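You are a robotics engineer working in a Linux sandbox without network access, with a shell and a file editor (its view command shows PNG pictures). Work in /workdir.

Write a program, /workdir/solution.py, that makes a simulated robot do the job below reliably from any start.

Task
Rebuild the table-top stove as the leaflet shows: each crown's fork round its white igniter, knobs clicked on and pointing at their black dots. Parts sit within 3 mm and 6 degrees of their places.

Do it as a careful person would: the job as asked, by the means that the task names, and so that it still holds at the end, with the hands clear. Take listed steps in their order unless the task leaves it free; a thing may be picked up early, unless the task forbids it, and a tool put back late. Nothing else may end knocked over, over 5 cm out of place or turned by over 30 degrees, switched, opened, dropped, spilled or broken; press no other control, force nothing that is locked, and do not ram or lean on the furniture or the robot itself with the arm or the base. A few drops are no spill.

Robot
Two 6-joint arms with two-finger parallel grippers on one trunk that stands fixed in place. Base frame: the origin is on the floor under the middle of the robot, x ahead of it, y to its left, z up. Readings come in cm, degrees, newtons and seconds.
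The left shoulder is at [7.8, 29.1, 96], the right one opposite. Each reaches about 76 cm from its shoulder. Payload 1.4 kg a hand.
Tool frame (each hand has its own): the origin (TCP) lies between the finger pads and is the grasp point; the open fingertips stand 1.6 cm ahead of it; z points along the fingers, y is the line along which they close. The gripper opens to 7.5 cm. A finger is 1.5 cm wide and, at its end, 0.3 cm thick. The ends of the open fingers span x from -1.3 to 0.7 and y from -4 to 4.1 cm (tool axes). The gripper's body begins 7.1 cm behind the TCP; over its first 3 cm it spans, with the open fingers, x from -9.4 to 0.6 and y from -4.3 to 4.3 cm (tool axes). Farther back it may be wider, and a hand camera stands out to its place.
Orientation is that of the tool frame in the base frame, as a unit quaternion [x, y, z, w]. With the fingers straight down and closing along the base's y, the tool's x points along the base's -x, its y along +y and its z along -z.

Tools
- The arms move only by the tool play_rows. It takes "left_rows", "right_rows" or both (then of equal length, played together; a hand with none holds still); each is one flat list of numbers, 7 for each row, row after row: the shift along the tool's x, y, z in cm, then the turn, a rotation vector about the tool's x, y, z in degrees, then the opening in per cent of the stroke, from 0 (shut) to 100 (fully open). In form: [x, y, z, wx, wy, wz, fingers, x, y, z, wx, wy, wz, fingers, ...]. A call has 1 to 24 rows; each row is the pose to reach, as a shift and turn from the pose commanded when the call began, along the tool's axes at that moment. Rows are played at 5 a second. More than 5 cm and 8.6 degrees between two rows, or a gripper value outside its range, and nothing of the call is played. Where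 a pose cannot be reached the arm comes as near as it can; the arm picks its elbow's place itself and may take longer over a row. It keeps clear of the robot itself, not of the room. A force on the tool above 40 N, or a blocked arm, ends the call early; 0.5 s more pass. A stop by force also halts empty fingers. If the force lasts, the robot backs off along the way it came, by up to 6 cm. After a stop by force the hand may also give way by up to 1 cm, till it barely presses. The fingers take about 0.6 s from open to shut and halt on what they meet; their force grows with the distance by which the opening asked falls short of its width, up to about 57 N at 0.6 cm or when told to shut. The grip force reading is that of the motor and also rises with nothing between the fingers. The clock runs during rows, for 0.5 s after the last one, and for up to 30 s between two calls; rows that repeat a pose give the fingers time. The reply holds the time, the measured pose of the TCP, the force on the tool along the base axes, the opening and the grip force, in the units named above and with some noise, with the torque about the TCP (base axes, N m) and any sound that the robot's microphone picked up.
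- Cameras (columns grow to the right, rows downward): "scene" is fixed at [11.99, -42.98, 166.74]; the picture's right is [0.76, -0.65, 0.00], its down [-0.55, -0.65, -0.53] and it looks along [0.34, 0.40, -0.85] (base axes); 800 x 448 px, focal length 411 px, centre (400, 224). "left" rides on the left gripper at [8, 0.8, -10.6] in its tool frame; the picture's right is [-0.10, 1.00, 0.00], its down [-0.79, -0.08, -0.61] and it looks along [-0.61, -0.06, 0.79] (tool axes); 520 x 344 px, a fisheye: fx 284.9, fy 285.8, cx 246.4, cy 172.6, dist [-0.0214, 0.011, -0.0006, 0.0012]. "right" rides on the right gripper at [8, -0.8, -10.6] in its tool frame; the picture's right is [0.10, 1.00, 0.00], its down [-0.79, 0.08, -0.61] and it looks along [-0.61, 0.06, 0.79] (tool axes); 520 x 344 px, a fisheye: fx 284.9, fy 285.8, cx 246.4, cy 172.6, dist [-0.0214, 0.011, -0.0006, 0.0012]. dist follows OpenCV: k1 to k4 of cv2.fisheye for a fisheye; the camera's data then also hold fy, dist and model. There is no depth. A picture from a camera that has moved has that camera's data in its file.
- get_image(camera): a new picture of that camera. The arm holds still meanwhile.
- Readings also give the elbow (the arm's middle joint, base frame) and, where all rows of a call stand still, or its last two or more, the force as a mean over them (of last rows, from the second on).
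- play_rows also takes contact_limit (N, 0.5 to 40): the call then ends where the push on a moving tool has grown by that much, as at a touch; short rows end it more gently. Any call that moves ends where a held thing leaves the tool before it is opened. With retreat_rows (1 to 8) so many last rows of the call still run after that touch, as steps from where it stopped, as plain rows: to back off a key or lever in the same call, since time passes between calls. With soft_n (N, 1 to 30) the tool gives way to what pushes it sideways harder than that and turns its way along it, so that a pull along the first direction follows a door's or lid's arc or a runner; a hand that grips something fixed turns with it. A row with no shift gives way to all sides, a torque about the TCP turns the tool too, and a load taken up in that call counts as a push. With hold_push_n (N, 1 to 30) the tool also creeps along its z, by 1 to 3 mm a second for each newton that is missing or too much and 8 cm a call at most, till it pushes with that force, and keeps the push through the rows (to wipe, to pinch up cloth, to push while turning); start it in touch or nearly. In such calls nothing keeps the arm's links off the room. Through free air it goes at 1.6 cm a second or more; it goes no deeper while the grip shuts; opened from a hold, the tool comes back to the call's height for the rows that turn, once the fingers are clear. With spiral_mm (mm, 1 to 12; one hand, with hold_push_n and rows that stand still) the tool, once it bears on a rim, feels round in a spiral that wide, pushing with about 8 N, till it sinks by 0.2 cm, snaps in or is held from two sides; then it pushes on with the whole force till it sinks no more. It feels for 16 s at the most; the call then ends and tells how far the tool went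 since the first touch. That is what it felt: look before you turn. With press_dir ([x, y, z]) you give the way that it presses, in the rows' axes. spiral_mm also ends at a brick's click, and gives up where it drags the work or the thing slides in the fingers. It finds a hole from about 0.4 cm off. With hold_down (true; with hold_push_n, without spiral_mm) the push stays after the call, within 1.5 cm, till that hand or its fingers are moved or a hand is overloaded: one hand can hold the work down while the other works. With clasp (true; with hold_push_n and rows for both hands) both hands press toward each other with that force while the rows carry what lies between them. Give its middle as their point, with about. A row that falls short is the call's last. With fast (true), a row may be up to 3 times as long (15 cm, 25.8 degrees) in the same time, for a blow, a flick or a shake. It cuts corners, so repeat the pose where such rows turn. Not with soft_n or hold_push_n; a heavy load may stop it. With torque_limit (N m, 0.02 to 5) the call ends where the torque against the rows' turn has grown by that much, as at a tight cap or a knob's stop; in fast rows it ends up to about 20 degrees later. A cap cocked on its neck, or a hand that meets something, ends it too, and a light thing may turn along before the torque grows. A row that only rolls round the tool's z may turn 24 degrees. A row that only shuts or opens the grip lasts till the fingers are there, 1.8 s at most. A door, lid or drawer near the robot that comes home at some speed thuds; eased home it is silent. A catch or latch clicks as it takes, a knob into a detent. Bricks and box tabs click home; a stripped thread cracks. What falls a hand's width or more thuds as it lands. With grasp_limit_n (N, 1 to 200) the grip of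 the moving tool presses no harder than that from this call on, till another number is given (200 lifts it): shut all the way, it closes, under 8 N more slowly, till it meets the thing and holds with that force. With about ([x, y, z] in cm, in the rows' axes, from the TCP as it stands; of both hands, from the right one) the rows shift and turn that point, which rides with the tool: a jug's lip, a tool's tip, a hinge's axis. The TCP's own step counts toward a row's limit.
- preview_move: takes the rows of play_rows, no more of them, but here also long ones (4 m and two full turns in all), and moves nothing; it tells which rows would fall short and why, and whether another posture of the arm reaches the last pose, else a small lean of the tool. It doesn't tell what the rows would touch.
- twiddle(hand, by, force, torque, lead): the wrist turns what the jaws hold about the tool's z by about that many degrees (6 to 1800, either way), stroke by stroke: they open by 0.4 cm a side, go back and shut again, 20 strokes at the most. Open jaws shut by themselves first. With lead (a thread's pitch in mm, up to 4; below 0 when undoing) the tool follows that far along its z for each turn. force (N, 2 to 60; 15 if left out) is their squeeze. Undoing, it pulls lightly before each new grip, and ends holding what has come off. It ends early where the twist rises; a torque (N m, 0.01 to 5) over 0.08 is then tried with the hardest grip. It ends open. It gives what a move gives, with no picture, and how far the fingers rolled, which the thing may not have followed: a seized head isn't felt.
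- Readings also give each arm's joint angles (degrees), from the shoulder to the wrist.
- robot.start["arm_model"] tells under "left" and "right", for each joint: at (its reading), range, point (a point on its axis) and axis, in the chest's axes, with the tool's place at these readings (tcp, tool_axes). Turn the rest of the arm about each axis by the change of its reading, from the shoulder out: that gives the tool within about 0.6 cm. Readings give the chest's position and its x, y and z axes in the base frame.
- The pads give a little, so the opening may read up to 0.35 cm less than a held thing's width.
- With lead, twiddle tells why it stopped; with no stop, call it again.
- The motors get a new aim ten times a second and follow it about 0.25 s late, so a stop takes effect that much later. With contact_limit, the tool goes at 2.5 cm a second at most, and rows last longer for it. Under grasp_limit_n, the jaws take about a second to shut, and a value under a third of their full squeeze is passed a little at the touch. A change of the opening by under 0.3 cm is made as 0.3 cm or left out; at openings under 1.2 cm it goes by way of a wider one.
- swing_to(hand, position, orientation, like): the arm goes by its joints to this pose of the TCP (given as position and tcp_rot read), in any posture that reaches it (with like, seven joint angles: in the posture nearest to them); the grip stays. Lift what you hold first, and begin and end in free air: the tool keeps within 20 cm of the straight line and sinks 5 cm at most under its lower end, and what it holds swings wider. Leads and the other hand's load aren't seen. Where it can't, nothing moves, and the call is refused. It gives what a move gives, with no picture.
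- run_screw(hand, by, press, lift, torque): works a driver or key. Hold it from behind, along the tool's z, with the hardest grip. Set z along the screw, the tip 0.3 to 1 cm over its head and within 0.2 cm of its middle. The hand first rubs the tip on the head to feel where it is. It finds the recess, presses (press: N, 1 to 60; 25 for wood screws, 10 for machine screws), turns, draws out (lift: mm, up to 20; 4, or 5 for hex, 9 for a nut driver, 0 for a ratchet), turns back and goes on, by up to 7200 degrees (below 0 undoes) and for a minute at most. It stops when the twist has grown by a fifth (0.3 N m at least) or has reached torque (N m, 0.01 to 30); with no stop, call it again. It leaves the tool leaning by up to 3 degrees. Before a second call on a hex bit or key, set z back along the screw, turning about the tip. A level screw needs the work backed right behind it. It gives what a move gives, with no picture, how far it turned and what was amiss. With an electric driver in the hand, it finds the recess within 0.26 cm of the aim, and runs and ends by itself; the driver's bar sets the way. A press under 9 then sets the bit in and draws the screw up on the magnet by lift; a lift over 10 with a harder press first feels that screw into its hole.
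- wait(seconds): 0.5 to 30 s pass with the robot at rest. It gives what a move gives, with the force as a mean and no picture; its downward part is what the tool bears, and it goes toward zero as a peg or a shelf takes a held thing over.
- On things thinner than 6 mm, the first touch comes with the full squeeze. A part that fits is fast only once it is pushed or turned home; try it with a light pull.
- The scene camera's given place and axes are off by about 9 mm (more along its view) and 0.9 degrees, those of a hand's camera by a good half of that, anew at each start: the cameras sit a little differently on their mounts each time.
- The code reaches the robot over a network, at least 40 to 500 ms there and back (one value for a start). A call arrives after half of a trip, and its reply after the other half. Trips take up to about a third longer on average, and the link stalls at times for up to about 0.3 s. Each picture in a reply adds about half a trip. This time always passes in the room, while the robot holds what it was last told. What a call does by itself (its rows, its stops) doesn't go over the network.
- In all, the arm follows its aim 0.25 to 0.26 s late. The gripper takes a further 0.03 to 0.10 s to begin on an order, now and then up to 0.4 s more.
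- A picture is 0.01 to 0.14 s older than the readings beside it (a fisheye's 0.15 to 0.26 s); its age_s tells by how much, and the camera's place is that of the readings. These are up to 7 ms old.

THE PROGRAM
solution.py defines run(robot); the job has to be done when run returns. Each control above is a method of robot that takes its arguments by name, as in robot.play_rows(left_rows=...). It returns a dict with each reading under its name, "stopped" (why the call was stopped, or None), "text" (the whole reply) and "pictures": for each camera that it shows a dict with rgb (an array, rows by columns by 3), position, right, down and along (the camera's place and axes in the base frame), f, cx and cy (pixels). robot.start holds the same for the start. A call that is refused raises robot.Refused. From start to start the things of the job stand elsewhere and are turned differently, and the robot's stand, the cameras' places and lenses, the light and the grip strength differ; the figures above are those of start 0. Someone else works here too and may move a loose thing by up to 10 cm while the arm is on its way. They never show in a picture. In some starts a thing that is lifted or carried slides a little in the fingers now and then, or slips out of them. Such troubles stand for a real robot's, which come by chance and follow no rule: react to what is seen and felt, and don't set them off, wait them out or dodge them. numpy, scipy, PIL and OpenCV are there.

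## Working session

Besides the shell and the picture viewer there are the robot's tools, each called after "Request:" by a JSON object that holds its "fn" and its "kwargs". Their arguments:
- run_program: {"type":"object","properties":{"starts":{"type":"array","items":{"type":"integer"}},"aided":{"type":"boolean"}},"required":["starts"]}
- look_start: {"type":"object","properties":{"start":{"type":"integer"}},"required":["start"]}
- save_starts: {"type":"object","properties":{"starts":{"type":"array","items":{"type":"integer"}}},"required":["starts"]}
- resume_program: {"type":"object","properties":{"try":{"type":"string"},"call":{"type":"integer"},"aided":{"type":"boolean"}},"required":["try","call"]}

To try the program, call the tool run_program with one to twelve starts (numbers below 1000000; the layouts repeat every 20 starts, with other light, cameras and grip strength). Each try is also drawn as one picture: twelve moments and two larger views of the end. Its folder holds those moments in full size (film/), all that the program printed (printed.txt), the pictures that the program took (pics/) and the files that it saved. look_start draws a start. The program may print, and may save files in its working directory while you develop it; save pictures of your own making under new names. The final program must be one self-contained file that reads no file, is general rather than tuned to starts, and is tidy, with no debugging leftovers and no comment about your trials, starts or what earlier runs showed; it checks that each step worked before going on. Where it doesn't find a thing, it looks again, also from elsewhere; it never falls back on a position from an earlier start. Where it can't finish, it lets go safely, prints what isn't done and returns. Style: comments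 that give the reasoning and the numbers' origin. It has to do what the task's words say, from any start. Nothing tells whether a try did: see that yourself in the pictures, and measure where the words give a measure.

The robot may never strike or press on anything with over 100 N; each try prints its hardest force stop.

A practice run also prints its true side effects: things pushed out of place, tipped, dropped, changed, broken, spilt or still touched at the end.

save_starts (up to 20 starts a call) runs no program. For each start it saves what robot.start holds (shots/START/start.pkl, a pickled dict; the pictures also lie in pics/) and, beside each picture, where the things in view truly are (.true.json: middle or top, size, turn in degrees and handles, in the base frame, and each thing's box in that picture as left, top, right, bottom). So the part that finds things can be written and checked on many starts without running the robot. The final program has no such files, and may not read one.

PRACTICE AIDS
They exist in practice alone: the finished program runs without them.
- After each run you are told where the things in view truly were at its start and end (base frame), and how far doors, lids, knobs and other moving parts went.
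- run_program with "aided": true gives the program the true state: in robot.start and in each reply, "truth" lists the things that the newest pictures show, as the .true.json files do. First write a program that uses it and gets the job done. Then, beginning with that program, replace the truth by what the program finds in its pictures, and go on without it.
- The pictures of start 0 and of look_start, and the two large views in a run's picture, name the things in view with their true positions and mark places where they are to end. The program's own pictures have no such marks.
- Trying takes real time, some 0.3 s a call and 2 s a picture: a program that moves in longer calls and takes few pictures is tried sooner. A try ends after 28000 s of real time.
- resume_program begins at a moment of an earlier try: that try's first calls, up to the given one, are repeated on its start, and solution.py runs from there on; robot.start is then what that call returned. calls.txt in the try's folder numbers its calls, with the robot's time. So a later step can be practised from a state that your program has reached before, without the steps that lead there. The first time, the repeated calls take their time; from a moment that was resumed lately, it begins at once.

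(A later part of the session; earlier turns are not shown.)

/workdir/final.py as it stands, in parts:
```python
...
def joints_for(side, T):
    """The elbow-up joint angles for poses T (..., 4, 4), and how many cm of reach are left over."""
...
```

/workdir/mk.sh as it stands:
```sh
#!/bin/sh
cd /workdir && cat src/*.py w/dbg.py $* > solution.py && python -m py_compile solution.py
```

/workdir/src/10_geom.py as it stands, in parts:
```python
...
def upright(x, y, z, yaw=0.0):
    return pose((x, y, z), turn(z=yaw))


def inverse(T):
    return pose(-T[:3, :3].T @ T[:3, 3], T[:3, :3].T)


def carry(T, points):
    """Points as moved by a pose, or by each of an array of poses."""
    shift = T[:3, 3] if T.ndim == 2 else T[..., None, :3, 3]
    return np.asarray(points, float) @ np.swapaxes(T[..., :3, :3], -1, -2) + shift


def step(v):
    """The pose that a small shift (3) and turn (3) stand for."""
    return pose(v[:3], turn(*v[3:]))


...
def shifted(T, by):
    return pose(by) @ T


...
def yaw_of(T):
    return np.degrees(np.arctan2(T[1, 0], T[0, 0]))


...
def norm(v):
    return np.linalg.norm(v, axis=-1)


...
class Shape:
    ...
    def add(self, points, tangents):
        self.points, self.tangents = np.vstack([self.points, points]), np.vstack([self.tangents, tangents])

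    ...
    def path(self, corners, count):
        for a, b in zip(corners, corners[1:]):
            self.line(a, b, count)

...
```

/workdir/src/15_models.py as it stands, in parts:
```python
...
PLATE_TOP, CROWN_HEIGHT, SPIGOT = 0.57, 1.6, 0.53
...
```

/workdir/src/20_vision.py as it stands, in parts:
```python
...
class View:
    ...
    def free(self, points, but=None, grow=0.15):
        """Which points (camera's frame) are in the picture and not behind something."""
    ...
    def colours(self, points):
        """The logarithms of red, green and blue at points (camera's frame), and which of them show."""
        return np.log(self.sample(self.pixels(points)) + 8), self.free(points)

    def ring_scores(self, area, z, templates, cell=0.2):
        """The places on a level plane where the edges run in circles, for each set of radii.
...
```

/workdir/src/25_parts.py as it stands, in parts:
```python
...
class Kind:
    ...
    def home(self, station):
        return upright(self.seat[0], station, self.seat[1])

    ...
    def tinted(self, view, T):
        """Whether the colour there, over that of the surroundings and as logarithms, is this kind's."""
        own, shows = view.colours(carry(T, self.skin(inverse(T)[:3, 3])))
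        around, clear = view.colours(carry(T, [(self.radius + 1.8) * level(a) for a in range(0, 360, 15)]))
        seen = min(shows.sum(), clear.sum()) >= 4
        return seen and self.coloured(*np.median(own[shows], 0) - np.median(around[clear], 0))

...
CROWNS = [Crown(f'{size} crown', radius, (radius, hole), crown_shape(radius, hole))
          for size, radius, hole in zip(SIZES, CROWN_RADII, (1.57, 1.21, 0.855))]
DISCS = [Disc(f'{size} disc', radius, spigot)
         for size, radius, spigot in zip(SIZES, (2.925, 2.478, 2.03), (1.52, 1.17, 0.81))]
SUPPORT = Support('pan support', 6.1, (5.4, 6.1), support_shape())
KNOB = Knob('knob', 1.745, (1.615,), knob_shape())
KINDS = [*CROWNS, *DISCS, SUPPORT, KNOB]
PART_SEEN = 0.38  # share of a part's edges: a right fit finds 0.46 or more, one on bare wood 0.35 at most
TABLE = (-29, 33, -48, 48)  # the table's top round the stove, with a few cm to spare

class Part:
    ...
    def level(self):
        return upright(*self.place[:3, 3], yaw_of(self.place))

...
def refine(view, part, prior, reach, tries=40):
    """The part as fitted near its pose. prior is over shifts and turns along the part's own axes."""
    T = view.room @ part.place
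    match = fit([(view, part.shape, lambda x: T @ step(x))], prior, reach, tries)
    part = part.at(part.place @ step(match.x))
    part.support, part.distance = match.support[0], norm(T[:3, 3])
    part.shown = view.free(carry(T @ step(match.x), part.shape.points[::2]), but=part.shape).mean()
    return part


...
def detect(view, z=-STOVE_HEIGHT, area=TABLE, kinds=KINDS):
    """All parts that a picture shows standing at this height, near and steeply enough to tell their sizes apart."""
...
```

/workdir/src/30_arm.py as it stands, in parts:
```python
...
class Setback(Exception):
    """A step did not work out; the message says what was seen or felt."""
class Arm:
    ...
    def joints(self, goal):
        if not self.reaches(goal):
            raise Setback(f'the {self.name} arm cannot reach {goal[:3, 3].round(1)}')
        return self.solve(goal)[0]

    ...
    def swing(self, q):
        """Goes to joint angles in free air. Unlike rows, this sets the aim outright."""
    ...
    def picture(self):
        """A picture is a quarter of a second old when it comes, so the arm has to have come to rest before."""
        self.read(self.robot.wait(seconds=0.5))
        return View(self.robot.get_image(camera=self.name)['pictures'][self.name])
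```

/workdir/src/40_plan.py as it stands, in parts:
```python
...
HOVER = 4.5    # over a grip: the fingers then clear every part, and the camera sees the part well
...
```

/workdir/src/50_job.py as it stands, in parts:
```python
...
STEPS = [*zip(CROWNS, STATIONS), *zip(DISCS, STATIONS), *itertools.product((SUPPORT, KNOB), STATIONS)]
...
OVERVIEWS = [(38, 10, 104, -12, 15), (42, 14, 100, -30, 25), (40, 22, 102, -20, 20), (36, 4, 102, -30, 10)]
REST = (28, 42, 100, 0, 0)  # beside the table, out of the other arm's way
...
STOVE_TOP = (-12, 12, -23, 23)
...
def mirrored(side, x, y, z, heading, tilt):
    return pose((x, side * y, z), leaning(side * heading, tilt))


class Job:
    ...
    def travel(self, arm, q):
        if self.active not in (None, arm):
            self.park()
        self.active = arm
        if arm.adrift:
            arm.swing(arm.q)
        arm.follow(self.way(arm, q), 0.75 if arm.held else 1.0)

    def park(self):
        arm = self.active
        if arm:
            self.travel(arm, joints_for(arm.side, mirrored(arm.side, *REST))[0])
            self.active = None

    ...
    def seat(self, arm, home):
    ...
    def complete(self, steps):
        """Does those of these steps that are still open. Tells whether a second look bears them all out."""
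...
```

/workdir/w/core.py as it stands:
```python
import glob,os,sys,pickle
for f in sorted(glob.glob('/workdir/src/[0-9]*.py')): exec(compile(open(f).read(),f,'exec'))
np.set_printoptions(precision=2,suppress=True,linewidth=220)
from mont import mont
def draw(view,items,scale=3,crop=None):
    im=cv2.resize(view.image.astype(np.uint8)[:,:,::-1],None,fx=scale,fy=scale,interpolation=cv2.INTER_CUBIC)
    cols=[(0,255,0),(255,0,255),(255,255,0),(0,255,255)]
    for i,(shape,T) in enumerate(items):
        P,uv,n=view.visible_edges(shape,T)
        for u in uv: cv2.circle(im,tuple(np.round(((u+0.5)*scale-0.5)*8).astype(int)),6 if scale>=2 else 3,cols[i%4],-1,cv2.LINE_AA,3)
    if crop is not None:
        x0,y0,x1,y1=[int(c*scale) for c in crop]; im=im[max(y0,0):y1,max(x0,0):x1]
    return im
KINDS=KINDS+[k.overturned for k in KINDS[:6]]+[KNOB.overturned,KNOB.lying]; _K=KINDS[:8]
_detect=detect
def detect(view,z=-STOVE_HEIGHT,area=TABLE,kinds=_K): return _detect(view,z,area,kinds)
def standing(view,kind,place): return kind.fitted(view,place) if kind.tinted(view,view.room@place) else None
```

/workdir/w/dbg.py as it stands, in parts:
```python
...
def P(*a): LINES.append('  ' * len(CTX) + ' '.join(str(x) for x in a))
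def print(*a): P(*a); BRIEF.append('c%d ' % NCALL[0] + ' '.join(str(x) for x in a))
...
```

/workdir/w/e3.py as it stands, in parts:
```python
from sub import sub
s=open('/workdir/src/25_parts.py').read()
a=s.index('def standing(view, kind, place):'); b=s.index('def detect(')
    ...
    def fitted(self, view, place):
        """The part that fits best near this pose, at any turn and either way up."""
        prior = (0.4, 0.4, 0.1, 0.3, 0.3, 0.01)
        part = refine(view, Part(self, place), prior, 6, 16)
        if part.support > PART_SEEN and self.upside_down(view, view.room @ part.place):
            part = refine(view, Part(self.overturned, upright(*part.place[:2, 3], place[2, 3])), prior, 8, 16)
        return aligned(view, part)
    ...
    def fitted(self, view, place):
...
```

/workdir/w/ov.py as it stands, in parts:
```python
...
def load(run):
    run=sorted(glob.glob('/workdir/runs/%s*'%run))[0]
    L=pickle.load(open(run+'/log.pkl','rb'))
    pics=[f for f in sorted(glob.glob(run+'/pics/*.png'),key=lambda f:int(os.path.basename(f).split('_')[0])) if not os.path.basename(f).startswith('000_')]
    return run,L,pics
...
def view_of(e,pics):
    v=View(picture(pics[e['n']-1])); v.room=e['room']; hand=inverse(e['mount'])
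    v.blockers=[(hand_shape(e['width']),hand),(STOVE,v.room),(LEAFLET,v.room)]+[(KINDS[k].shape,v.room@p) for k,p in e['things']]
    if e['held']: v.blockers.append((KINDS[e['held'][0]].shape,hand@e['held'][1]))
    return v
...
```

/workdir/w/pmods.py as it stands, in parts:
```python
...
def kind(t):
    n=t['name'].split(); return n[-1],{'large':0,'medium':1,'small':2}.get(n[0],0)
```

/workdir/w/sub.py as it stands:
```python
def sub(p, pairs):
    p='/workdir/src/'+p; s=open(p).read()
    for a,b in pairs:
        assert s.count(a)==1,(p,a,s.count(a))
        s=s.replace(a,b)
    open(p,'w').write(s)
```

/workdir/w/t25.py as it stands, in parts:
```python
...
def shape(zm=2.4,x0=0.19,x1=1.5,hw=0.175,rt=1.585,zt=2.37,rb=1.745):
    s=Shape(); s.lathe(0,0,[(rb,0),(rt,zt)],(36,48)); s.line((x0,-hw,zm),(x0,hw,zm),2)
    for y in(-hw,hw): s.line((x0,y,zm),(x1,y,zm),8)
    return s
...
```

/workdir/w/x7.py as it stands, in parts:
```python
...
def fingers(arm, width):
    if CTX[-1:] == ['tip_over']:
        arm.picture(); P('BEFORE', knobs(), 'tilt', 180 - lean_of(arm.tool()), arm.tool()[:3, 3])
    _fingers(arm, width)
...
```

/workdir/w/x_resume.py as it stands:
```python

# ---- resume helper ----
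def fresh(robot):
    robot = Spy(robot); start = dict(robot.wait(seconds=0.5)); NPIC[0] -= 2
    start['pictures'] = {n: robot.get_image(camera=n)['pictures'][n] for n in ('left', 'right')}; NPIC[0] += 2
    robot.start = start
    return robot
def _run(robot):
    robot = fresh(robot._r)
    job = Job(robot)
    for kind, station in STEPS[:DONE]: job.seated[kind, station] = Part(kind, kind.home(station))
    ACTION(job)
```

```bash
cd /workdir/w && grep "TAKE\|Setback\|SITS\|STOP\|TIGHT\|SHORT\|Not done" ../runs/029_start29/log.txt | cut -c1-150 | head -12; grep -n "Setback" -A3 ../runs/029_start29/log.txt | cut -c1-120 | head; cat t75.py | head -40
```

```text
TAKE large crown right [-18.8   10.13  -4.73] tilt 14 head -34 cost 38.5 [-18.8   10.13] c31
  Setback: the large crown does not lie as it was seen before.
TAKE large crown left [-20.24  14.71  -4.74] tilt 10 head -94 cost 40.8 [-20.  12.] c37
TAKE large crown left [-20.13  11.94  -4.75] tilt 56 head -14 cost 33.6 final c66
  SITS large crown 0.82 [ 0.06  0.02  0.2  71.18]
  Setback: the large crown sits askew.
TAKE medium crown right [-18.31  -0.1   -4.73] tilt 48 head -61 cost 7.2 final c123
  SITS medium crown 0.83 [ 0.02  0.01  0.06 -0.89]
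TAKE small crown right [-16.72 -10.56  -4.72] tilt 14 head 23 cost 13.1 [-20. -12.] c166
TAKE small crown right [-20.04 -11.91  -4.75] tilt 50 head -30 cost 6.7 final c183
  SITS small crown 0.87 [0.04 0.01 0.17 0.07]
  SITS medium crown 0.85 [ 0.01  0.02  0.16 -0.9 ]
34:  Setback: the large crown does not lie as it was seen before.
35-explore c37 
36-TAKE large crown left [-20.24  14.71  -4.74] tilt 10 head -94 cost 40.8 [-20.  12.] c37
37-  #12 c41 fix 0.71/397 d0.35
--
76:  Setback: the large crown sits askew.
77-explore c114 
78-survey c114 [ 3. 14. 35.]
79-  #27 c117 fix 0.71/603 d0.13
# play every layout through the planner with random arm errors
from core import *
import json,time
def layouts():
    if os.path.exists('layouts.pkl'): return pickle.load(open('layouts.pkl','rb'))
    out={}
    for s in range(20):
        T=[]
        for k in (s,s+20):
            for f in sorted(glob.glob('/workdir/shots/%d/pics/*.true.json'%k)): T+=json.load(open(f))['things']
        for r in sorted(glob.glob('/workdir/runs/0[12]*_start%d/log.pkl'%s)):
            if r.split('/')[-2][:3] in ('015','017','018','020','021','024','025','026'): continue
            try: L=pickle.load(open(r,'rb'))
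            except Exception: continue
            for e in L['log'][:10]: T+=e.get('truth') or []
        P=[]
        for t in T:
            if 'leaf' not in t['name'] and not any(q['name']==t['name'] and (norm(np.array(q['centre'])-t['centre'])<1 or t['name'] not in('pan support','red stove knob') or sum(x['name']==t['name'] for x in P)>=3) for q in P): P.append(t)
        out[s]=[t for t in P if any(w in t['name'] for w in ('burner','support','stove'))]
    pickle.dump(out,open('layouts.pkl','wb')); return out
def kind_of(n):
    if 'support' in n: return SUPPORT
    if 'knob' in n: return KNOB
    return (CROWNS if 'crown' in n else DISCS)[SIZES.index(n.split()[0])]
def scene(P,rng,sd=0.8):
    st=[t for t in P if t['name']=='table-top stove'][0]; u=[*st['centre'][:2],78.75,st['yaw']+90]; W=inverse(upright(*u)); parts=[]
    for t in P:
        if t is st: continue
        k=kind_of(t['name']); yaw=t['yaw']-st['yaw']; c=carry(W,t['centre'])+(0.6*level(yaw) if k.fork else 0)
        parts.append(Part(k,upright(c[0],c[1],-4.75,yaw)))
    arms=[]
    for side in (1,-1):
        a=Arm.__new__(Arm); a.side=side; a.name='left' if side>0 else 'right'; a.mishaps=[]; a.unknowns=UNKNOWNS.astype(float); a.unknowns[:4]=u+rng.normal(0,1,4)*(0.6,0.4,0.3,0.4); a.unknowns[4:10]=rng.normal(0,sd,6); arms.append(a)
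    return parts,arms
def play(parts,arms):
    seated=[]; moves=0; worst=0; fails=[]; tilt=0
    for kind,y in STEPS:
        for _ in range(4):
            plans=[plan_for(p,kind.home(y),arms,Obstacles([q for q in parts+seated if q is not p])) for p in parts if p.kind is kind]
            plan=min(filter(None,plans),key=lambda p:p.cost,default=None)
```

```bash
cd /workdir/w && cat > x9.py <<'EOF'
DONE = 0
def ACTION(job):
    job.last_seen[CROWNS[0]] = (3, 14)
    any(job.complete(STEPS[:1]) for _ in range(4))
    job.park()
EOF
cd .. && ./mk.sh w/x_resume.py w/x9.py
```

```text
(no output)
```

Request:
{"fn": "resume_program", "kwargs": {"try": "029_start29", "call": 117, "aided": true}}

```text
start 29: the program ran to its end; ended at 533 s after 143 calls; force stops 0; side effects: none; picture: runs/032_start29/film.png
truly, at the start (base frame, cm): table-top stove middle [66.1, -12.0, 77.4], turned -91.0 degrees; large burner crown middle [47.2, -1.1, 74.8], turned -155.0 degrees; large burner disc middle [55.0, -41.5, 74.6], turned -66.0 degrees; pan support middle [71.1, 22.5, 76.1], turned -103.0 degrees; small burner crown middle [49.7, -21.7, 74.8], turned 139.0 degrees; small burner disc middle [56.2, -49.8, 74.6], turned 8.0 degrees; pan support middle [72.4, -44.5, 76.1], turned -21.0 degrees; medium burner crown middle [47.9, -11.2, 74.8], turned 178.0 degrees; medium burner disc middle [42.3, -47.3, 74.6], turned 69.0 degrees; pan support middle [51.8, 20.1, 76.1], turned -51.0 degrees; red stove knob middle [49.1, 7.4, 75.2], turned -51.0 degrees; red stove knob middle [42.2, -29.3, 75.2], turned 75.0 degrees; red stove knob middle [49.1, -33.4, 75.2], turned -47.0 degrees
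truly, at the end (base frame, cm): table-top stove middle [66.1, -12.0, 77.4], turned -91.0 degrees; large burner crown middle [69.1, 1.4, 80.2], turned -21.0 degrees; large burner disc middle [55.0, -41.5, 74.6], turned -66.0 degrees; pan support middle [71.1, 22.5, 76.1], turned -103.0 degrees; small burner crown middle [49.7, -21.7, 74.8], turned 139.0 degrees; small burner disc middle [56.2, -49.8, 74.6], turned 8.0 degrees; pan support middle [72.4, -44.5, 76.1], turned -21.0 degrees; medium burner crown middle [47.9, -11.2, 74.8], turned 178.0 degrees; medium burner disc middle [42.3, -47.3, 74.6], turned 69.0 degrees; pan support middle [51.8, 20.1, 76.1], turned -51.0 degrees; red stove knob middle [49.1, 7.4, 75.2], turned -51.0 degrees; red stove knob middle [42.2, -29.3, 75.2], turned 75.0 degrees; red stove knob middle [49.1, -33.4, 75.2], turned -47.0 degrees; leaflet middle [89.4, -12.4, 87.3], turned -90.0 degrees
c7 SHORT an: row 3 (row 3: the arm would meet the other arm; | c14 SHORT an: row 3 (row 3: the arm would meet the other arm | c21 SHORT an: row 3 (row 3: the arm would meet the other arm | c28 SHORT an: row 3 (row 3: the arm would meet the other arm | c35 SHORT an: row 3 (row 3: the arm would meet the other arm | c42 SHORT an: row 3 (row 3: the arm would meet the other arm | c49 SHORT an: row 3 (row 3: the arm would meet the other arm | c56 SHORT an: row 3 (row 3: the arm would meet the other arm | c63 SHORT an: row 3 (row 3: the arm would meet the other arm | c70 SHORT an: row 3 (row 3: the arm would meet the other arm | c77 SHORT an: row 3 (row 3: the arm would meet the other arm | c84 SHO
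calls 143 pics 22 robot time 532.5 real 280
```

```bash
cd /workdir/w && cat > x9.py <<'EOF'
DONE = 0
def ACTION(job):
    job.arms[0].swing(joints_for(1, mirrored(1, *OVERVIEWS[0]))[0]); job.arms[0].swing(joints_for(1, mirrored(1, *REST))[0])
    job.last_seen[CROWNS[0]] = (3, 14)
    any(job.complete(STEPS[:1]) for _ in range(4))
    job.park()
EOF
cd .. && ./mk.sh w/x_resume.py w/x9.py
```

```text
(no output)
```

Request:
{"fn": "resume_program", "kwargs": {"try": "029_start29", "call": 117, "aided": true}}

```text
start 29: the program ran to its end; ended at 638 s after 206 calls; force stops 0; side effects: none; picture: runs/033_start29/film.png
truly, at the start (base frame, cm): table-top stove middle [66.1, -12.0, 77.4], turned -91.0 degrees; large burner crown middle [47.2, -1.1, 74.8], turned -155.0 degrees; large burner disc middle [55.0, -41.5, 74.6], turned -66.0 degrees; pan support middle [71.1, 22.5, 76.1], turned -103.0 degrees; small burner crown middle [49.7, -21.7, 74.8], turned 139.0 degrees; small burner disc middle [56.2, -49.8, 74.6], turned 8.0 degrees; pan support middle [72.4, -44.5, 76.1], turned -21.0 degrees; medium burner crown middle [47.9, -11.2, 74.8], turned 178.0 degrees; medium burner disc middle [42.3, -47.3, 74.6], turned 69.0 degrees; pan support middle [51.8, 20.1, 76.1], turned -51.0 degrees; red stove knob middle [49.1, 7.4, 75.2], turned -51.0 degrees; red stove knob middle [42.2, -29.3, 75.2], turned 75.0 degrees; red stove knob middle [49.1, -33.4, 75.2], turned -47.0 degrees
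truly, at the end (base frame, cm): table-top stove middle [66.1, -12.0, 77.4], turned -91.0 degrees; large burner crown middle [69.1, 1.4, 80.2], turned -21.0 degrees; large burner disc middle [55.0, -41.5, 74.6], turned -66.0 degrees; pan support middle [71.1, 22.5, 76.1], turned -103.0 degrees; small burner crown middle [49.7, -21.7, 74.8], turned 139.0 degrees; small burner disc middle [56.2, -49.8, 74.6], turned 8.0 degrees; pan support middle [72.4, -44.5, 76.1], turned -21.0 degrees; medium burner crown middle [47.9, -11.2, 74.8], turned 178.0 degrees; medium burner disc middle [42.3, -47.3, 74.6], turned 69.0 degrees; pan support middle [51.8, 20.1, 76.1], turned -51.0 degrees; red stove knob middle [49.1, 7.4, 75.2], turned -51.0 degrees; red stove knob middle [42.2, -29.3, 75.2], turned 75.0 degrees; red stove knob middle [49.1, -33.4, 75.2], turned -47.0 degrees

calls 206 pics 66 robot time 638.0 real 406
```

```bash
cd /workdir/w && grep "loose" ../runs/033_start29/log.txt | cut -c1-170 | uniq -c | head -30; grep -c survey ../runs/033_start29/log.txt
```

```text
      1   loose 4 k(-17,19) k(-17,-22) sc(-17,-10) mc(-18,-0)
      1     loose 7 k(-17,19) k(-17,-22) sc(-17,-10) mc(-18,-0) ps(7,-32) ps(-15,32) ld(-11,-30)
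      1     loose 10 k(-17,19) k(-17,-22) sc(-17,-10) mc(-18,-0) ps(7,-33) ps(-15,32) ld(-11,-30) k(-24,-18) md(-23,-36) sd(-9,-38)
      2     loose 10 k(-17,19) k(-17,-22) sc(-17,-10) mc(-18,-0) ps(7,-32) ps(-15,32) ld(-11,-30) k(-24,-18) md(-23,-36) sd(-9,-38)
      1   loose 10 k(-17,19) k(-17,-22) sc(-17,-10) mc(-18,-0) ps(7,-32) ps(-15,32) ld(-11,-30) k(-24,-18) md(-23,-36) sd(-9,-38)
      1     loose 10 k(-17,19) k(-17,-22) sc(-17,-10) mc(-18,-0) ps(7,-32) ps(-15,32) ld(-11,-30) k(-24,-18) md(-23,-36) sd(-9,-38)
      2     loose 11 k(-17,19) k(-17,-22) sc(-17,-10) mc(-18,-0) ps(7,-32) ps(-15,32) ld(-11,-30) k(-24,-18) md(-23,-36) sd(-9,-38) ps(4,35)
      1     loose 11 k(-17,19) k(-17,-22) sc(-17,-10) mc(-18,-0) ps(7,-32) ps(-15,32) ld(-11,-30) k(-24,-18) md(-23,-36) sd(-9,-38) ps(5,34)
      1   loose 11 k(-17,19) k(-17,-22) sc(-17,-10) mc(-18,-0) ps(7,-32) ps(-15,32) ld(-11,-30) k(-24,-18) md(-23,-36) sd(-9,-38) ps(5,35)
      2   loose 11 k(-17,19) k(-17,-22) sc(-17,-10) mc(-18,-0) ps(7,-32) ps(-15,32) ld(-11,-30) k(-24,-18) md(-23,-36) sd(-9,-38) ps(4,35)
     14   loose 11 k(-17,19) k(-17,-22) sc(-17,-10) mc(-18,-0) ps(7,-32) ps(-15,32) ld(-11,-30) k(-24,-18) md(-23,-36) sd(-9,-38) ps(5,34)
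     13   loose 11 k(-17,19) k(-17,-22) sc(-17,-10) mc(-18,-0) ps(7,-32) ps(-15,32) ld(-11,-30) k(-24,-18) md(-23,-36) sd(-9,-38) ps(5,35)
     10   loose 11 k(-17,19) k(-17,-22) sc(-17,-10) mc(-18,-0) ps(7,-32) ps(-15,32) ld(-11,-30) k(-24,-18) md(-23,-36) sd(-9,-38) ps(4,35)
      1   loose 11 k(-17,19) k(-17,-22) sc(-17,-10) mc(-18,-0) ps(7,-32) ps(-15,32) ld(-11,-30) k(-24,-18) md(-23,-36) sd(-9,-38) ps(5,35)
      2   loose 11 k(-17,19) k(-17,-22) sc(-17,-10) mc(-18,-0) ps(7,-32) ps(-15,32) ld(-11,-30) k(-24,-18) md(-23,-36) sd(-9,-38) ps(4,35)
     11   loose 11 k(-17,19) k(-17,-22) sc(-17,-10) mc(-18,-0) ps(7,-32) ps(-15,32) ld(-11,-30) k(-24,-18) md(-23,-36) sd(-9,-38) ps(5,34)
68
```

```bash
cd /workdir/w && cat > t82.py <<'EOF'
from ov import *
run,L,pics=load('033_start29'); k=CROWNS[0]
pics=[f for f in pics if int(os.path.basename(f).split('_')[0])>=0]
print(len(pics),len(L['log']),pics[0][-20:])
off=len(pics)-max(e['n'] for e in L['log'])
for e in L['log'][8:26]:
    v=view_of(e,pics[off:]); v.blockers=v.blockers[:3]; pl=k.home(14); T=v.room@pl
    if not v.free(carry(T,[(0,0,1.6)]))[0]: continue
    sp=[(round(float(s),2)) for s,x,y in v.ring_scores(STOVE_TOP,PLATE_TOP+1.6,[k.rings])[0] if np.hypot(x-3,y-14)<0.6]
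    p=k.fitted(v,pl); print(e['n'],round(norm(T[:3,3])),sp,k.tinted(v,T),p.kind.name,'%.2f %.2f'%(p.support,p.shown),round(yaw_of(p.place)))
EOF
python t82.py
```

```text
67 64 29/pics/146_left.png
11 40 [0.58] False large crown 0.81 0.39 66
12 30 [0.73] False large crown 0.81 0.45 67
13 26 [0.75] False large crown 0.74 0.45 66
14 27 [0.77] False large crown 0.77 0.45 66
15 30 [0.73] False large crown 0.74 0.45 66
16 30 [0.73] False large crown 0.78 0.45 67
17 39 [0.82] False large crown 0.76 0.45 66
18 40 [0.57] False large crown 0.79 0.39 66
20 37 [0.29] False large crown 0.80 0.22 70
21 41 [0.71] False large crown 0.81 0.45 70
27 27 [0.72] False large crown 0.75 0.45 69
28 29 [0.7] False large crown 0.71 0.45 66
```

```bash
cd /workdir/w && cat > e4.py <<'EOF'
from sub import sub
sub('25_parts.py',[('''        around, clear = view.colours(carry(T, [(self.radius + 1.8) * level(a) for a in range(0, 360, 15)]))
''','''        ring = [(self.radius + 1.8) * level(a) + (0, 0, OFF_GROUND) for a in range(0, 360, 15)]
        around, clear = view.colours(carry(T, ring))
'''),
('''    part.shown = view.free(carry(T @ step(match.x), part.shape.points[::2]), but=part.shape).mean()
''','''    points = np.maximum(part.shape.points[::2], (-np.inf, -np.inf, OFF_GROUND))
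    part.shown = view.free(carry(T @ step(match.x), points), but=part.shape).mean()
'''),
('''TABLE = (-29''','''OFF_GROUND = 0.3  # a lower point would count as hidden by the stove's top if the part stands on that
TABLE = (-29'''),
])
EOF
python e4.py && python t82.py && cat > t83.py <<'EOF'
# the search for a fallen kind on the stove: recall on seated parts, false finds
from ov import *
import collections
st=collections.Counter(); false=[]
for r in sorted(glob.glob('/workdir/runs/%s*'%sys.argv[1]))[:int(sys.argv[2])]:
    r=os.path.basename(r); run,L,pics=load(r); seen=set()
    for e in L['log']:
        if 'survey' not in e['ctx'] or e['n'] in seen: continue
        seen.add(e['n']); on=[(k,p) for k,p in e['things'] if p[2,3]>-2]
        kinds=[CROWNS[1],DISCS[0],DISCS[2],SUPPORT,KNOB,CROWNS[2]][e['n']%2::2]
        for kind in kinds:
            mine=[p for k,p in on if KINDS[k] is kind]; e2=dict(e); e2['things']=[(k,p) for k,p in on if KINDS[k] is not kind]; v=view_of(e2,pics); f=[]
            for z in sorted({0,PLATE_TOP,kind.seat[1]},key=lambda z:abs(z-kind.seat[1])): f+=[n for n in detect(v,z,STOVE_TOP,[kind]) if not any(map(n.overlaps,f))]
            for p in mine:
                if 'review' in e['ctx'] and abs(carry(inverse(v.room),(0,0,28))[1]-p[1,3])<8: st[kind.name,'found' if any(norm(n.place[:2,3]-p[:2,3])<0.5 for n in f) else 'missed']+=1
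            for n in f:
                if not any(norm(n.place[:2,3]-p[:2,3])<0.5 for p in mine): false.append((r[4:],e['n'],n.kind.name,n.place[:3,3].round(1).tolist(),round(float(n.support),2),round(float(n.shown),2)))
print(sorted(st.items())); print(len(false)); print(*false[:25],sep='\n')
EOF
(python t83.py 029 4 > o1.txt & python t83.py 023 4 > o2.txt; wait); cat o1.txt o2.txt
```

```text
67 64 29/pics/146_left.png
11 40 [0.58] True large crown 0.81 0.75 66
12 30 [0.73] True large crown 0.81 0.82 67
13 26 [0.75] True large crown 0.74 0.84 66
14 27 [0.77] True large crown 0.77 0.85 66
15 30 [0.73] True large crown 0.74 0.83 66
16 30 [0.73] True large crown 0.78 0.80 67
17 39 [0.82] True large crown 0.76 0.85 66
18 40 [0.57] True large crown 0.79 0.73 66
20 37 [0.29] True large crown 0.80 0.43 70
21 41 [0.71] True large crown 0.81 0.82 70
27 27 [0.72] True large crown 0.75 0.81 69
28 29 [0.7] True large crown 0.71 0.81 66
[(('knob', 'found'), 5), (('large disc', 'found'), 1), (('large disc', 'missed'), 6), (('medium crown', 'found'), 3), (('medium crown', 'missed'), 3), (('pan support', 'found'), 14), (('small crown', 'found'), 3), (('small crown', 'missed'), 3), (('small disc', 'missed'), 9)]
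2
('start26', 40, 'small disc', [-6.4, -19.5, 1.7], 0.82, 1.0)
('start26', 40, 'small disc', [-5.6, -22.8, 0.1], 0.65, 1.0)
[(('knob', 'found'), 4), (('large disc', 'missed'), 7), (('medium crown', 'found'), 1), (('medium crown', 'missed'), 6), (('pan support', 'found'), 13), (('pan support', 'missed'), 1), (('small crown', 'found'), 1), (('small crown', 'missed'), 5), (('small disc', 'missed'), 7)]
1
('start13', 44, 'small disc', [-1.5, -20.4, 1.7], 0.75, 1.0)
```

```bash
cd /workdir/w && cat t77.py; python t77.py | cut -c1-200 | tail -32
```

```text
from core import *
import re
for r in sorted(glob.glob('/workdir/runs/0[12]*')):
    if not os.path.exists(r+'/log.txt') or not os.path.exists(r+'/log.pkl'): continue
    lines=open(r+'/log.txt').read().split('\n'); L=None; take=None
    for i,l in enumerate(lines):
        if l.startswith('TAKE'): take=l
        if 'STOP' in l and 'left' in l and 'tool' in l or 'no longer in the grip' in l:
            L=L or pickle.load(open(r+'/log.pkl','rb'))
            m=[re.search(r'c(\d+)',x) for x in lines[i:i+3] if 'clear_hand' in x] or [re.search(r'c(\d+)',x) for x in lines[i-2:i] if 'clear_hand' in x]
            if not m or not take: continue
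            c=int(m[0].group(1)); name=re.match(r'TAKE (.*?) (left|right)',take).group(1); c0=int(take.split(' c')[-1])
            before=[x for x in L['calls'] if x['call']<c][-1]; after=[x for x in L['calls'] if x['call']>=c][:1]
            word=name.split()[-1]; size=name.split()[-2] if word in('crown','disc') else ''
            landed=None
            for e in L['log']:
                if e['call']>c and e.get('truth') and not landed:
                    st=[t for x in L['log'] for t in x.get('truth') or [] if t['name']=='table-top stove'][0]; W=inverse(upright(*st['centre'][:2],78.75,st['yaw']+90))
                    ts=[(carry(W,t['centre']).round(1),t['tilt']) for t in e['truth'] if word in t['name'] and size in t['name']]
                    if after: ts=[t for t in ts if norm(t[0][:2]-after[0]['tool'][:2,3])<25 and (size or not 1.2<t[0][2]<2.4 or t[1]>3)]
                    if ts: landed=min(ts,key=lambda t:norm(t[0][:2]-after[0]['tool'][:2,3])) if after else ts[0]
            print(r.split('/')[-1],name,re.search(r'row \d+',l).group(0) if 'row' in l else '-',before['ctx'],'from',before['tool'][:3,3].round(),'at',after and (after[0]['tool'][:3,3]).round(),'->',landed)
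013_start1 medium disc row 6 ['take'] from [-18. -28.   2.] at [ -4. -23.   6.] -> (array([ -4.7, -24.2,  -4.2]), 180)
013_start10 large disc row 6 ['take'] from [-12. -37.  -3.] at [-12. -37.   1.] -> (array([-11.4, -37.4,  -4.2]), 0)
013_start10 small disc row 6 ['clear_hand'] from [-19. -34.   1.] at [-18. -35.  -2.] -> (array([-18.6, -36.1,  -4.2]), 0)
013_start12 large crown row 1 ['take'] from [-19.  11.   2.] at [-19.  11.   2.] -> (array([-19.7,  10.8,  -4. ]), 0)
013_start14 large disc row 17 ['take'] from [ -1. -38.   1.] at [-17.  -8.   2.] -> (array([-15.9,  -9. ,  -4.2]), 0)
013_start14 small disc row 6 ['take'] from [-13. -33.  -3.] at [-12. -33.   2.] -> (array([-11.3, -32.5,  -4.2]), 0)
013_start14 pan support row 4 ['clear_hand'] from [-12.  26.   6.] at [-11.  26.   4.] -> (array([-8.8, 29. , -2.7]), 0)
013_start15 medium crown row 7 ['take'] from [-20.   2.  -3.] at [-20.   2.   2.] -> (array([-19.1,   2. ,  -4. ]), 0)
013_start15 large disc row 3 ['take'] from [-16.  -5.   1.] at [-14.  -4.   7.] -> (array([-15.9,  -5.6,  -4.2]), 0)
013_start4 small disc row 7 ['take'] from [ -0. -36.  -3.] at [  0. -36.   2.] -> (array([  0.2, -36.1,  -4.2]), 0)
013_start6 large crown row 7 ['take'] from [-17.   8.  -2.] at [-17.   8.   2.] -> (array([-17.2,   8.7,  -4. ]), 0)
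013_start6 pan support row 7 ['take'] from [ -1. -32.  -0.] at [  0. -32.   4.] -> (array([  3.7, -32.4,  -2.7]), 0)
013_start6 pan support row 9 ['take'] from [ -1. -31.  -1.] at [  0. -31.   5.] -> (array([  3.8, -32.1,  -2.7]), 0)
013_start8 small disc row 6 ['take'] from [ -4. -36.  -3.] at [ -4. -36.   2.] -> (array([ -3.5, -36.1,  -4.2]), 0)
013_start8 pan support row 8 ['take'] from [  1. -30.  -0.] at [  3. -30.   5.] -> (array([  6.1, -31.7,  -2.7]), 0)
016_start1 small crown row 7 ['take'] from [-18.  -6.  -3.] at [-18.  -5.   2.] -> (array([-18. ,  -5.6,  -4. ]), 0)
016_start12 large disc row 4 ['take'] from [-17.  -4.   2.] at [-12.  -2.   7.] -> (array([-14. ,  -2.6,  -4.2]), 0)
016_start13 large crown row 7 ['take'] from [-19.   8.  -3.] at [-19.   8.   2.] -> (array([-18.5,   7.7,  -4. ]), 0)
016_start16 medium disc row 6 ['take'] from [ -9. -28.  -3.] at [ -9. -28.   1.] -> (array([ -8.8, -27.7,  -4.2]), 0)
016_start16 medium disc row 7 ['take'] from [-15. -30.   2.] at [ -1. -21.   6.] -> (array([ -4. , -26.7,  -4.2]), 0)
016_start4 small crown row 7 ['take'] from [-17.  -9.  -3.] at [-16.  -9.   2.] -> (array([-16.7,  -9.2,  -4. ]), 0)
016_start8 medium disc row 6 ['take'] from [-21. -36.   2.] at [ -9. -31.   5.] -> (array([-12. , -38.4,  -4.2]), 180)
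019_start7 small crown row 14 ['tip_over'] from [-38.  24.   3.] at [-38.  24.   3.] -> None
023_start10 large crown row 5 ['take'] from [-18.  13.  -3.] at [-17.  12.   2.] -> (array([-18.5,  12.5,  -4. ]), 0)
023_start4 large disc row 5 ['take'] from [-10. -28.  -3.] at [ -9. -28.   2.] -> (array([ -9.8, -28.3,  -4.2]), 0)
029_start27 medium crown row 5 ['take'] from [-18.   4.  -3.] at [-18.   4.   3.] -> (array([-17.4,   4. ,  -4. ]), 0)
029_start27 pan support row 5 ['take'] from [  5. -34.  -1.] at [  6. -34.   6.] -> (array([  9.4, -31.7,  -2.7]), 0)
029_start37 knob row 18 ['take'] from [-20.  20.   2.] at [-17.  15.   5.] -> (array([-17.5,  15.9,  -3.5]), 180)
029_start37 knob row 2 ['take'] from [-8. 14.  3.] at [ 0. 12. 14.] -> (array([12.8,  4.9, -3. ]), 97)
```

```bash
cd /workdir/w && cat > x10.py <<'EOF'

DROPS = {(CROWNS[1], -14.0): (-6, 6), (CROWNS[2], 0.0): (-4.5, 0.5), (DISCS[0], 14.0): (-8, -6), (DISCS[2], 0.0): (-4.5, -2), (SUPPORT, -14.0): (-3, 1), (KNOB, 14.0): (2, -5)}
_seat = Job.seat
def seat(job, arm, home):
    off = DROPS.pop((arm.held.kind, home[1, 3]), None)
    if off:
        job.travel(arm, arm.joints(shifted(home, (*off, HOVER - 0.5)) @ inverse(arm.held.place)))
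        name = arm.held.kind.name; arm.fingers(7.5); arm.picture()
        st = [t for t in LAST['truth'] if t['name'] == 'table-top stove'][0]; W = inverse(upright(*st['centre'][:2], 78.75, st['yaw'] + 90))
        P('DROPPED', name, [(carry(W, t['centre']).round(1).tolist(), t['tilt']) for t in LAST['truth'] if name.split()[-1] in t['name'] and norm(carry(W, t['centre'])[:2] - home[:2, 3] - off) < 6])
        raise Setback('dropped')
    return _seat(job, arm, home)
Job.seat = seat
EOF
cd .. && ./mk.sh w/x10.py
```

```text
(no output)
```

Request:
{"fn": "run_program", "kwargs": {"starts": [42,45], "aided": true}}

```text
start 42: the program ran to its end; ended at 1352 s after 794 calls; force stops 0; side effects: none; picture: runs/034_start42/film.png
truly, at the start (base frame, cm): table-top stove middle [56.6, 5.3, 77.4], turned -91.0 degrees; large burner crown middle [40.2, 17.3, 74.8], turned 0.0 degrees; large burner disc middle [52.7, -32.9, 74.6], turned -106.0 degrees; pan support middle [60.6, 37.3, 76.1], turned 130.0 degrees; small burner crown middle [35.9, 0.5, 74.8], turned -89.0 degrees; small burner disc middle [46.6, -23.0, 74.6], turned -58.0 degrees; pan support middle [67.1, -28.1, 76.1], turned -117.0 degrees; medium burner crown middle [40.0, 8.0, 74.8], turned 82.0 degrees; medium burner disc middle [43.7, -33.1, 74.6], turned 161.0 degrees; pan support middle [40.9, 39.0, 76.1], turned -129.0 degrees; red stove knob middle [33.3, 26.7, 75.2], turned -79.0 degrees; red stove knob middle [39.4, -9.8, 75.2], turned 62.0 degrees; red stove knob middle [39.6, -22.8, 75.2], turned -18.0 degrees
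truly, at the end (base frame, cm): table-top stove middle [56.6, 5.3, 77.4], turned -91.0 degrees; large burner crown middle [59.1, 19.3, 80.2], turned -91.0 degrees; large burner disc middle [59.8, 19.3, 81.0], turned -76.0 degrees; pan support middle [59.7, 19.2, 80.9], turned 89.0 degrees; small burner crown middle [58.9, 5.3, 80.2], turned -90.0 degrees; small burner disc middle [53.5, 2.8, 80.9], turned -64.0 degrees; pan support middle [59.3, -8.8, 80.9], turned -90.0 degrees; medium burner crown middle [58.7, -8.8, 80.2], turned -90.0 degrees; medium burner disc middle [59.3, -8.7, 81.0], turned -155.0 degrees; pan support middle [40.9, 39.0, 76.1], turned -129.0 degrees; red stove knob middle [49.1, 19.4, 80.2], turned -90.0 degrees; red stove knob middle [49.0, 5.4, 80.2], turned -90.0 degrees; red stove knob middle [48.8, -8.6, 80.2], turned -91.0 degrees
c97 Setback: dropped. | c154 Setback: dropped. | c169 left arm cannot reach [2.6 0.1 4.7]. | c186 small crown is not where it was. | c197 small crown is not where it was. | c288 Setback: dropped. | c365 Setback: dropped. | c604 Setback: dropped. | c672 Setback: dropped. | c794 Not done: the small disc of the small burner. | c794 Not done: the pan support of the small burner.
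calls 794 pics 201 robot time 1352.3 real 1901

start 45: the program ran to its end; ended at 1377 s after 870 calls; force stops 0; side effects: none; picture: runs/034_start45/film.png
truly, at the start (base frame, cm): table-top stove middle [60.8, -8.6, 77.4], turned -90.0 degrees; large burner crown middle [42.9, 3.0, 74.8], turned -163.0 degrees; large burner disc middle [54.5, -36.2, 74.6], turned -111.0 degrees; pan support middle [71.4, 24.7, 76.1], turned 158.0 degrees; small burner crown middle [42.0, -12.9, 74.8], turned -25.0 degrees; small burner disc middle [58.4, -45.1, 74.6], turned 25.0 degrees; pan support middle [71.7, -40.8, 76.1], turned 50.0 degrees; medium burner crown middle [41.4, -5.5, 74.8], turned 89.0 degrees; medium burner disc middle [43.4, -36.7, 74.6], turned -167.0 degrees; pan support middle [51.0, 26.3, 76.1], turned 129.0 degrees; red stove knob middle [44.9, 12.6, 75.2], turned 180.0 degrees; red stove knob middle [40.2, -20.6, 75.2], turned -118.0 degrees; red stove knob middle [40.8, -28.0, 75.2], turned -40.0 degrees
truly, at the end (base frame, cm): table-top stove middle [60.8, -8.6, 77.4], turned -90.0 degrees; large burner crown middle [63.3, 5.5, 80.2], turned -91.0 degrees; large burner disc middle [64.0, 5.5, 81.0], turned 10.0 degrees; pan support middle [71.4, 24.7, 76.1], turned 158.0 degrees; small burner crown middle [57.8, -8.0, 80.0], turned -89.0 degrees; small burner disc middle [58.4, -45.1, 74.6], turned 25.0 degrees; pan support middle [63.5, -22.6, 80.9], turned 90.0 degrees; medium burner crown middle [63.0, -22.6, 80.2], turned -90.0 degrees; medium burner disc middle [63.6, -22.6, 81.0], turned -137.0 degrees; pan support middle [63.8, 5.4, 80.9], turned 89.0 degrees; red stove knob middle [53.3, 5.5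, 80.2], turned -90.0 degrees; red stove knob middle [53.2, -8.5, 80.2], turned -89.0 degrees; red stove knob middle [53.1, -22.5, 80.2], turned -90.0 degrees
c108 Setback: dropped. | c168 Setback: dropped. | c201 small crown does not lie as it was seen before. | c267 small crown does not lie as it was seen before. | c286 small crown does not lie as it was seen before. | c309 small crown is not where it was. | c361 small crown is not where it was. | c383 small crown is not where it was. | c394 small crown is not where it was. | c413 small crown does not lie as it was seen before. | c424 small crown is not where it was. | c443 small crown does not lie as it was seen before. | c451 small crown is not where it was. | c485 small crown is not where it was. | c493 small crown is not where it was. | c538 Setback: dropped. | c651 Setback: dropped. | c743 
calls 870 pics 216 robot time 1376.9 real 1773
```

```bash
cd /workdir/w; for s in 42 45; do echo == $s; grep -A3 "DROPPED" ../runs/034_start$s/log.txt | grep DROPPED | cut -c1-150; done; grep "TAKE\|Setback\|SITS\|DROPPED" ../runs/034_start45/log.txt | cut -c1-130 | sed -n '5,40p'
```

```text
== 42
DROPPED medium crown [([-3.7, -8.1, 0.8], 0)]
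DROPPED small crown [([-3.0, 0.3, 1.2], 10)]
DROPPED large disc [([-5.0, 7.8, 0.7], 0)]
DROPPED small disc [([-3.1, -2.6, 2.2], 90)]
DROPPED pan support [([0.2, -13.2, 2.7], 4)]
DROPPED knob [([-6.9, 9.6, 1.2], 0)]
== 45
DROPPED medium crown [([-3.6, -7.5, 0.8], 0)]
DROPPED small crown [([-3.0, 0.6, 1.2], 10)]
DROPPED large disc [([-6.9, 8.4, 0.7], 0)]
DROPPED pan support [([0.2, -13.1, 2.7], 4)]
DROPPED medium crown [([-3.6, -7.5, 0.8], 0)]
  Setback: dropped.
TAKE medium crown right [-2.97 -7.56  0.05] tilt 35 head 15 cost 3.1 final c112
  SITS medium crown 0.85 [ 0.02  0.02  0.17 -0.04]
TAKE small crown right [-18.49  -3.93  -4.71] tilt 44 head 65 cost 6.7 final c150
DROPPED small crown [([-3.0, 0.6, 1.2], 10)]
  Setback: dropped.
TAKE small crown right [-2.6   0.56  0.6 ] tilt 41 head 21 cost 5.0 final c198
  Setback: the small crown does not lie as it was seen before.
TAKE small crown right [-2.6   0.65  0.59] tilt 50 head -16 cost 7.5 final c263
  Setback: the small crown does not lie as it was seen before.
TAKE small crown right [-2.68  0.69  0.6 ] tilt 41 head 27 cost 7.4 final c282
  Setback: the small crown does not lie as it was seen before.
TAKE small crown right [-2.64  0.66  0.61] tilt 41 head 13 cost 7.6 final c301
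  Setback: the small crown is not where it was.
TAKE small crown right [-2.26  1.07  0.05] tilt 41 head 40 cost 4.9 final c355
  Setback: the small crown is not where it was.
TAKE small crown right [-2.53  0.68  0.62] tilt 41 head -6 cost 9.1 final c376
  Setback: the small crown is not where it was.
TAKE small crown right [-2.29  1.03  0.06] tilt 44 head 55 cost 7.3 final c388
  Setback: the small crown is not where it was.
TAKE small crown right [-2.53  0.68  0.61] tilt 48 head -21 cost 9.6 final c409
  Setback: the small crown does not lie as it was seen before.
TAKE small crown right [-2.26  1.04  0.07] tilt 41 head 40 cost 7.4 final c418
  Setback: the small crown is not where it was.
TAKE small crown right [-2.55  0.7   0.63] tilt 41 head -6 cost 11.5 final c439
  Setback: the small crown does not lie as it was seen before.
TAKE small crown right [-2.28  1.02  0.07] tilt 52 head 9 cost 8.8 final c448
  Setback: the small crown is not where it was.
TAKE small crown right [-2.21  1.09  0.04] tilt 41 head 40 cost 9.9 final c479
  Setback: the small crown is not where it was.
TAKE small crown right [-2.21  1.1   0.05] tilt 46 head 55 cost 10.2 final c490
  Setback: the small crown is not where it was.
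  SITS medium crown 0.81 [0.03 0.01 0.03 0.45]
  SITS large crown 0.79 [ 0.06  0.01  0.04 -4.73]
TAKE large disc right [ -6.18 -27.64  -4.74] tilt 10 head -59 cost 13.2 [-17.  -4.] c502
```

```bash
cd /workdir/w && grep -n "level()" ../src/*.py | cut -c1-170
```

```text
../src/25_parts.py:272:        turned = new.misfit(self.level())[3] if new.turn_seen >= self.turn_seen else 0.0
../src/40_plan.py:111:    spots = spots_for(part, obstacles, 5.0) or [(part.level(), np.inf)]
../src/40_plan.py:141:    takes = np.array([grip_costs(arm, kind, part.level(), obstacles, grips) for arm in arms])
../src/50_job.py:167:        near = realigned(view, refine(view, part.at(part.level()), (0.25, 0.25, 0.25, 0.7, 0.7, 3), 10))
../src/50_job.py:220:        arm, part, kind, planned = plan.arm, plan.part, plan.part.kind, plan.part.level()
```

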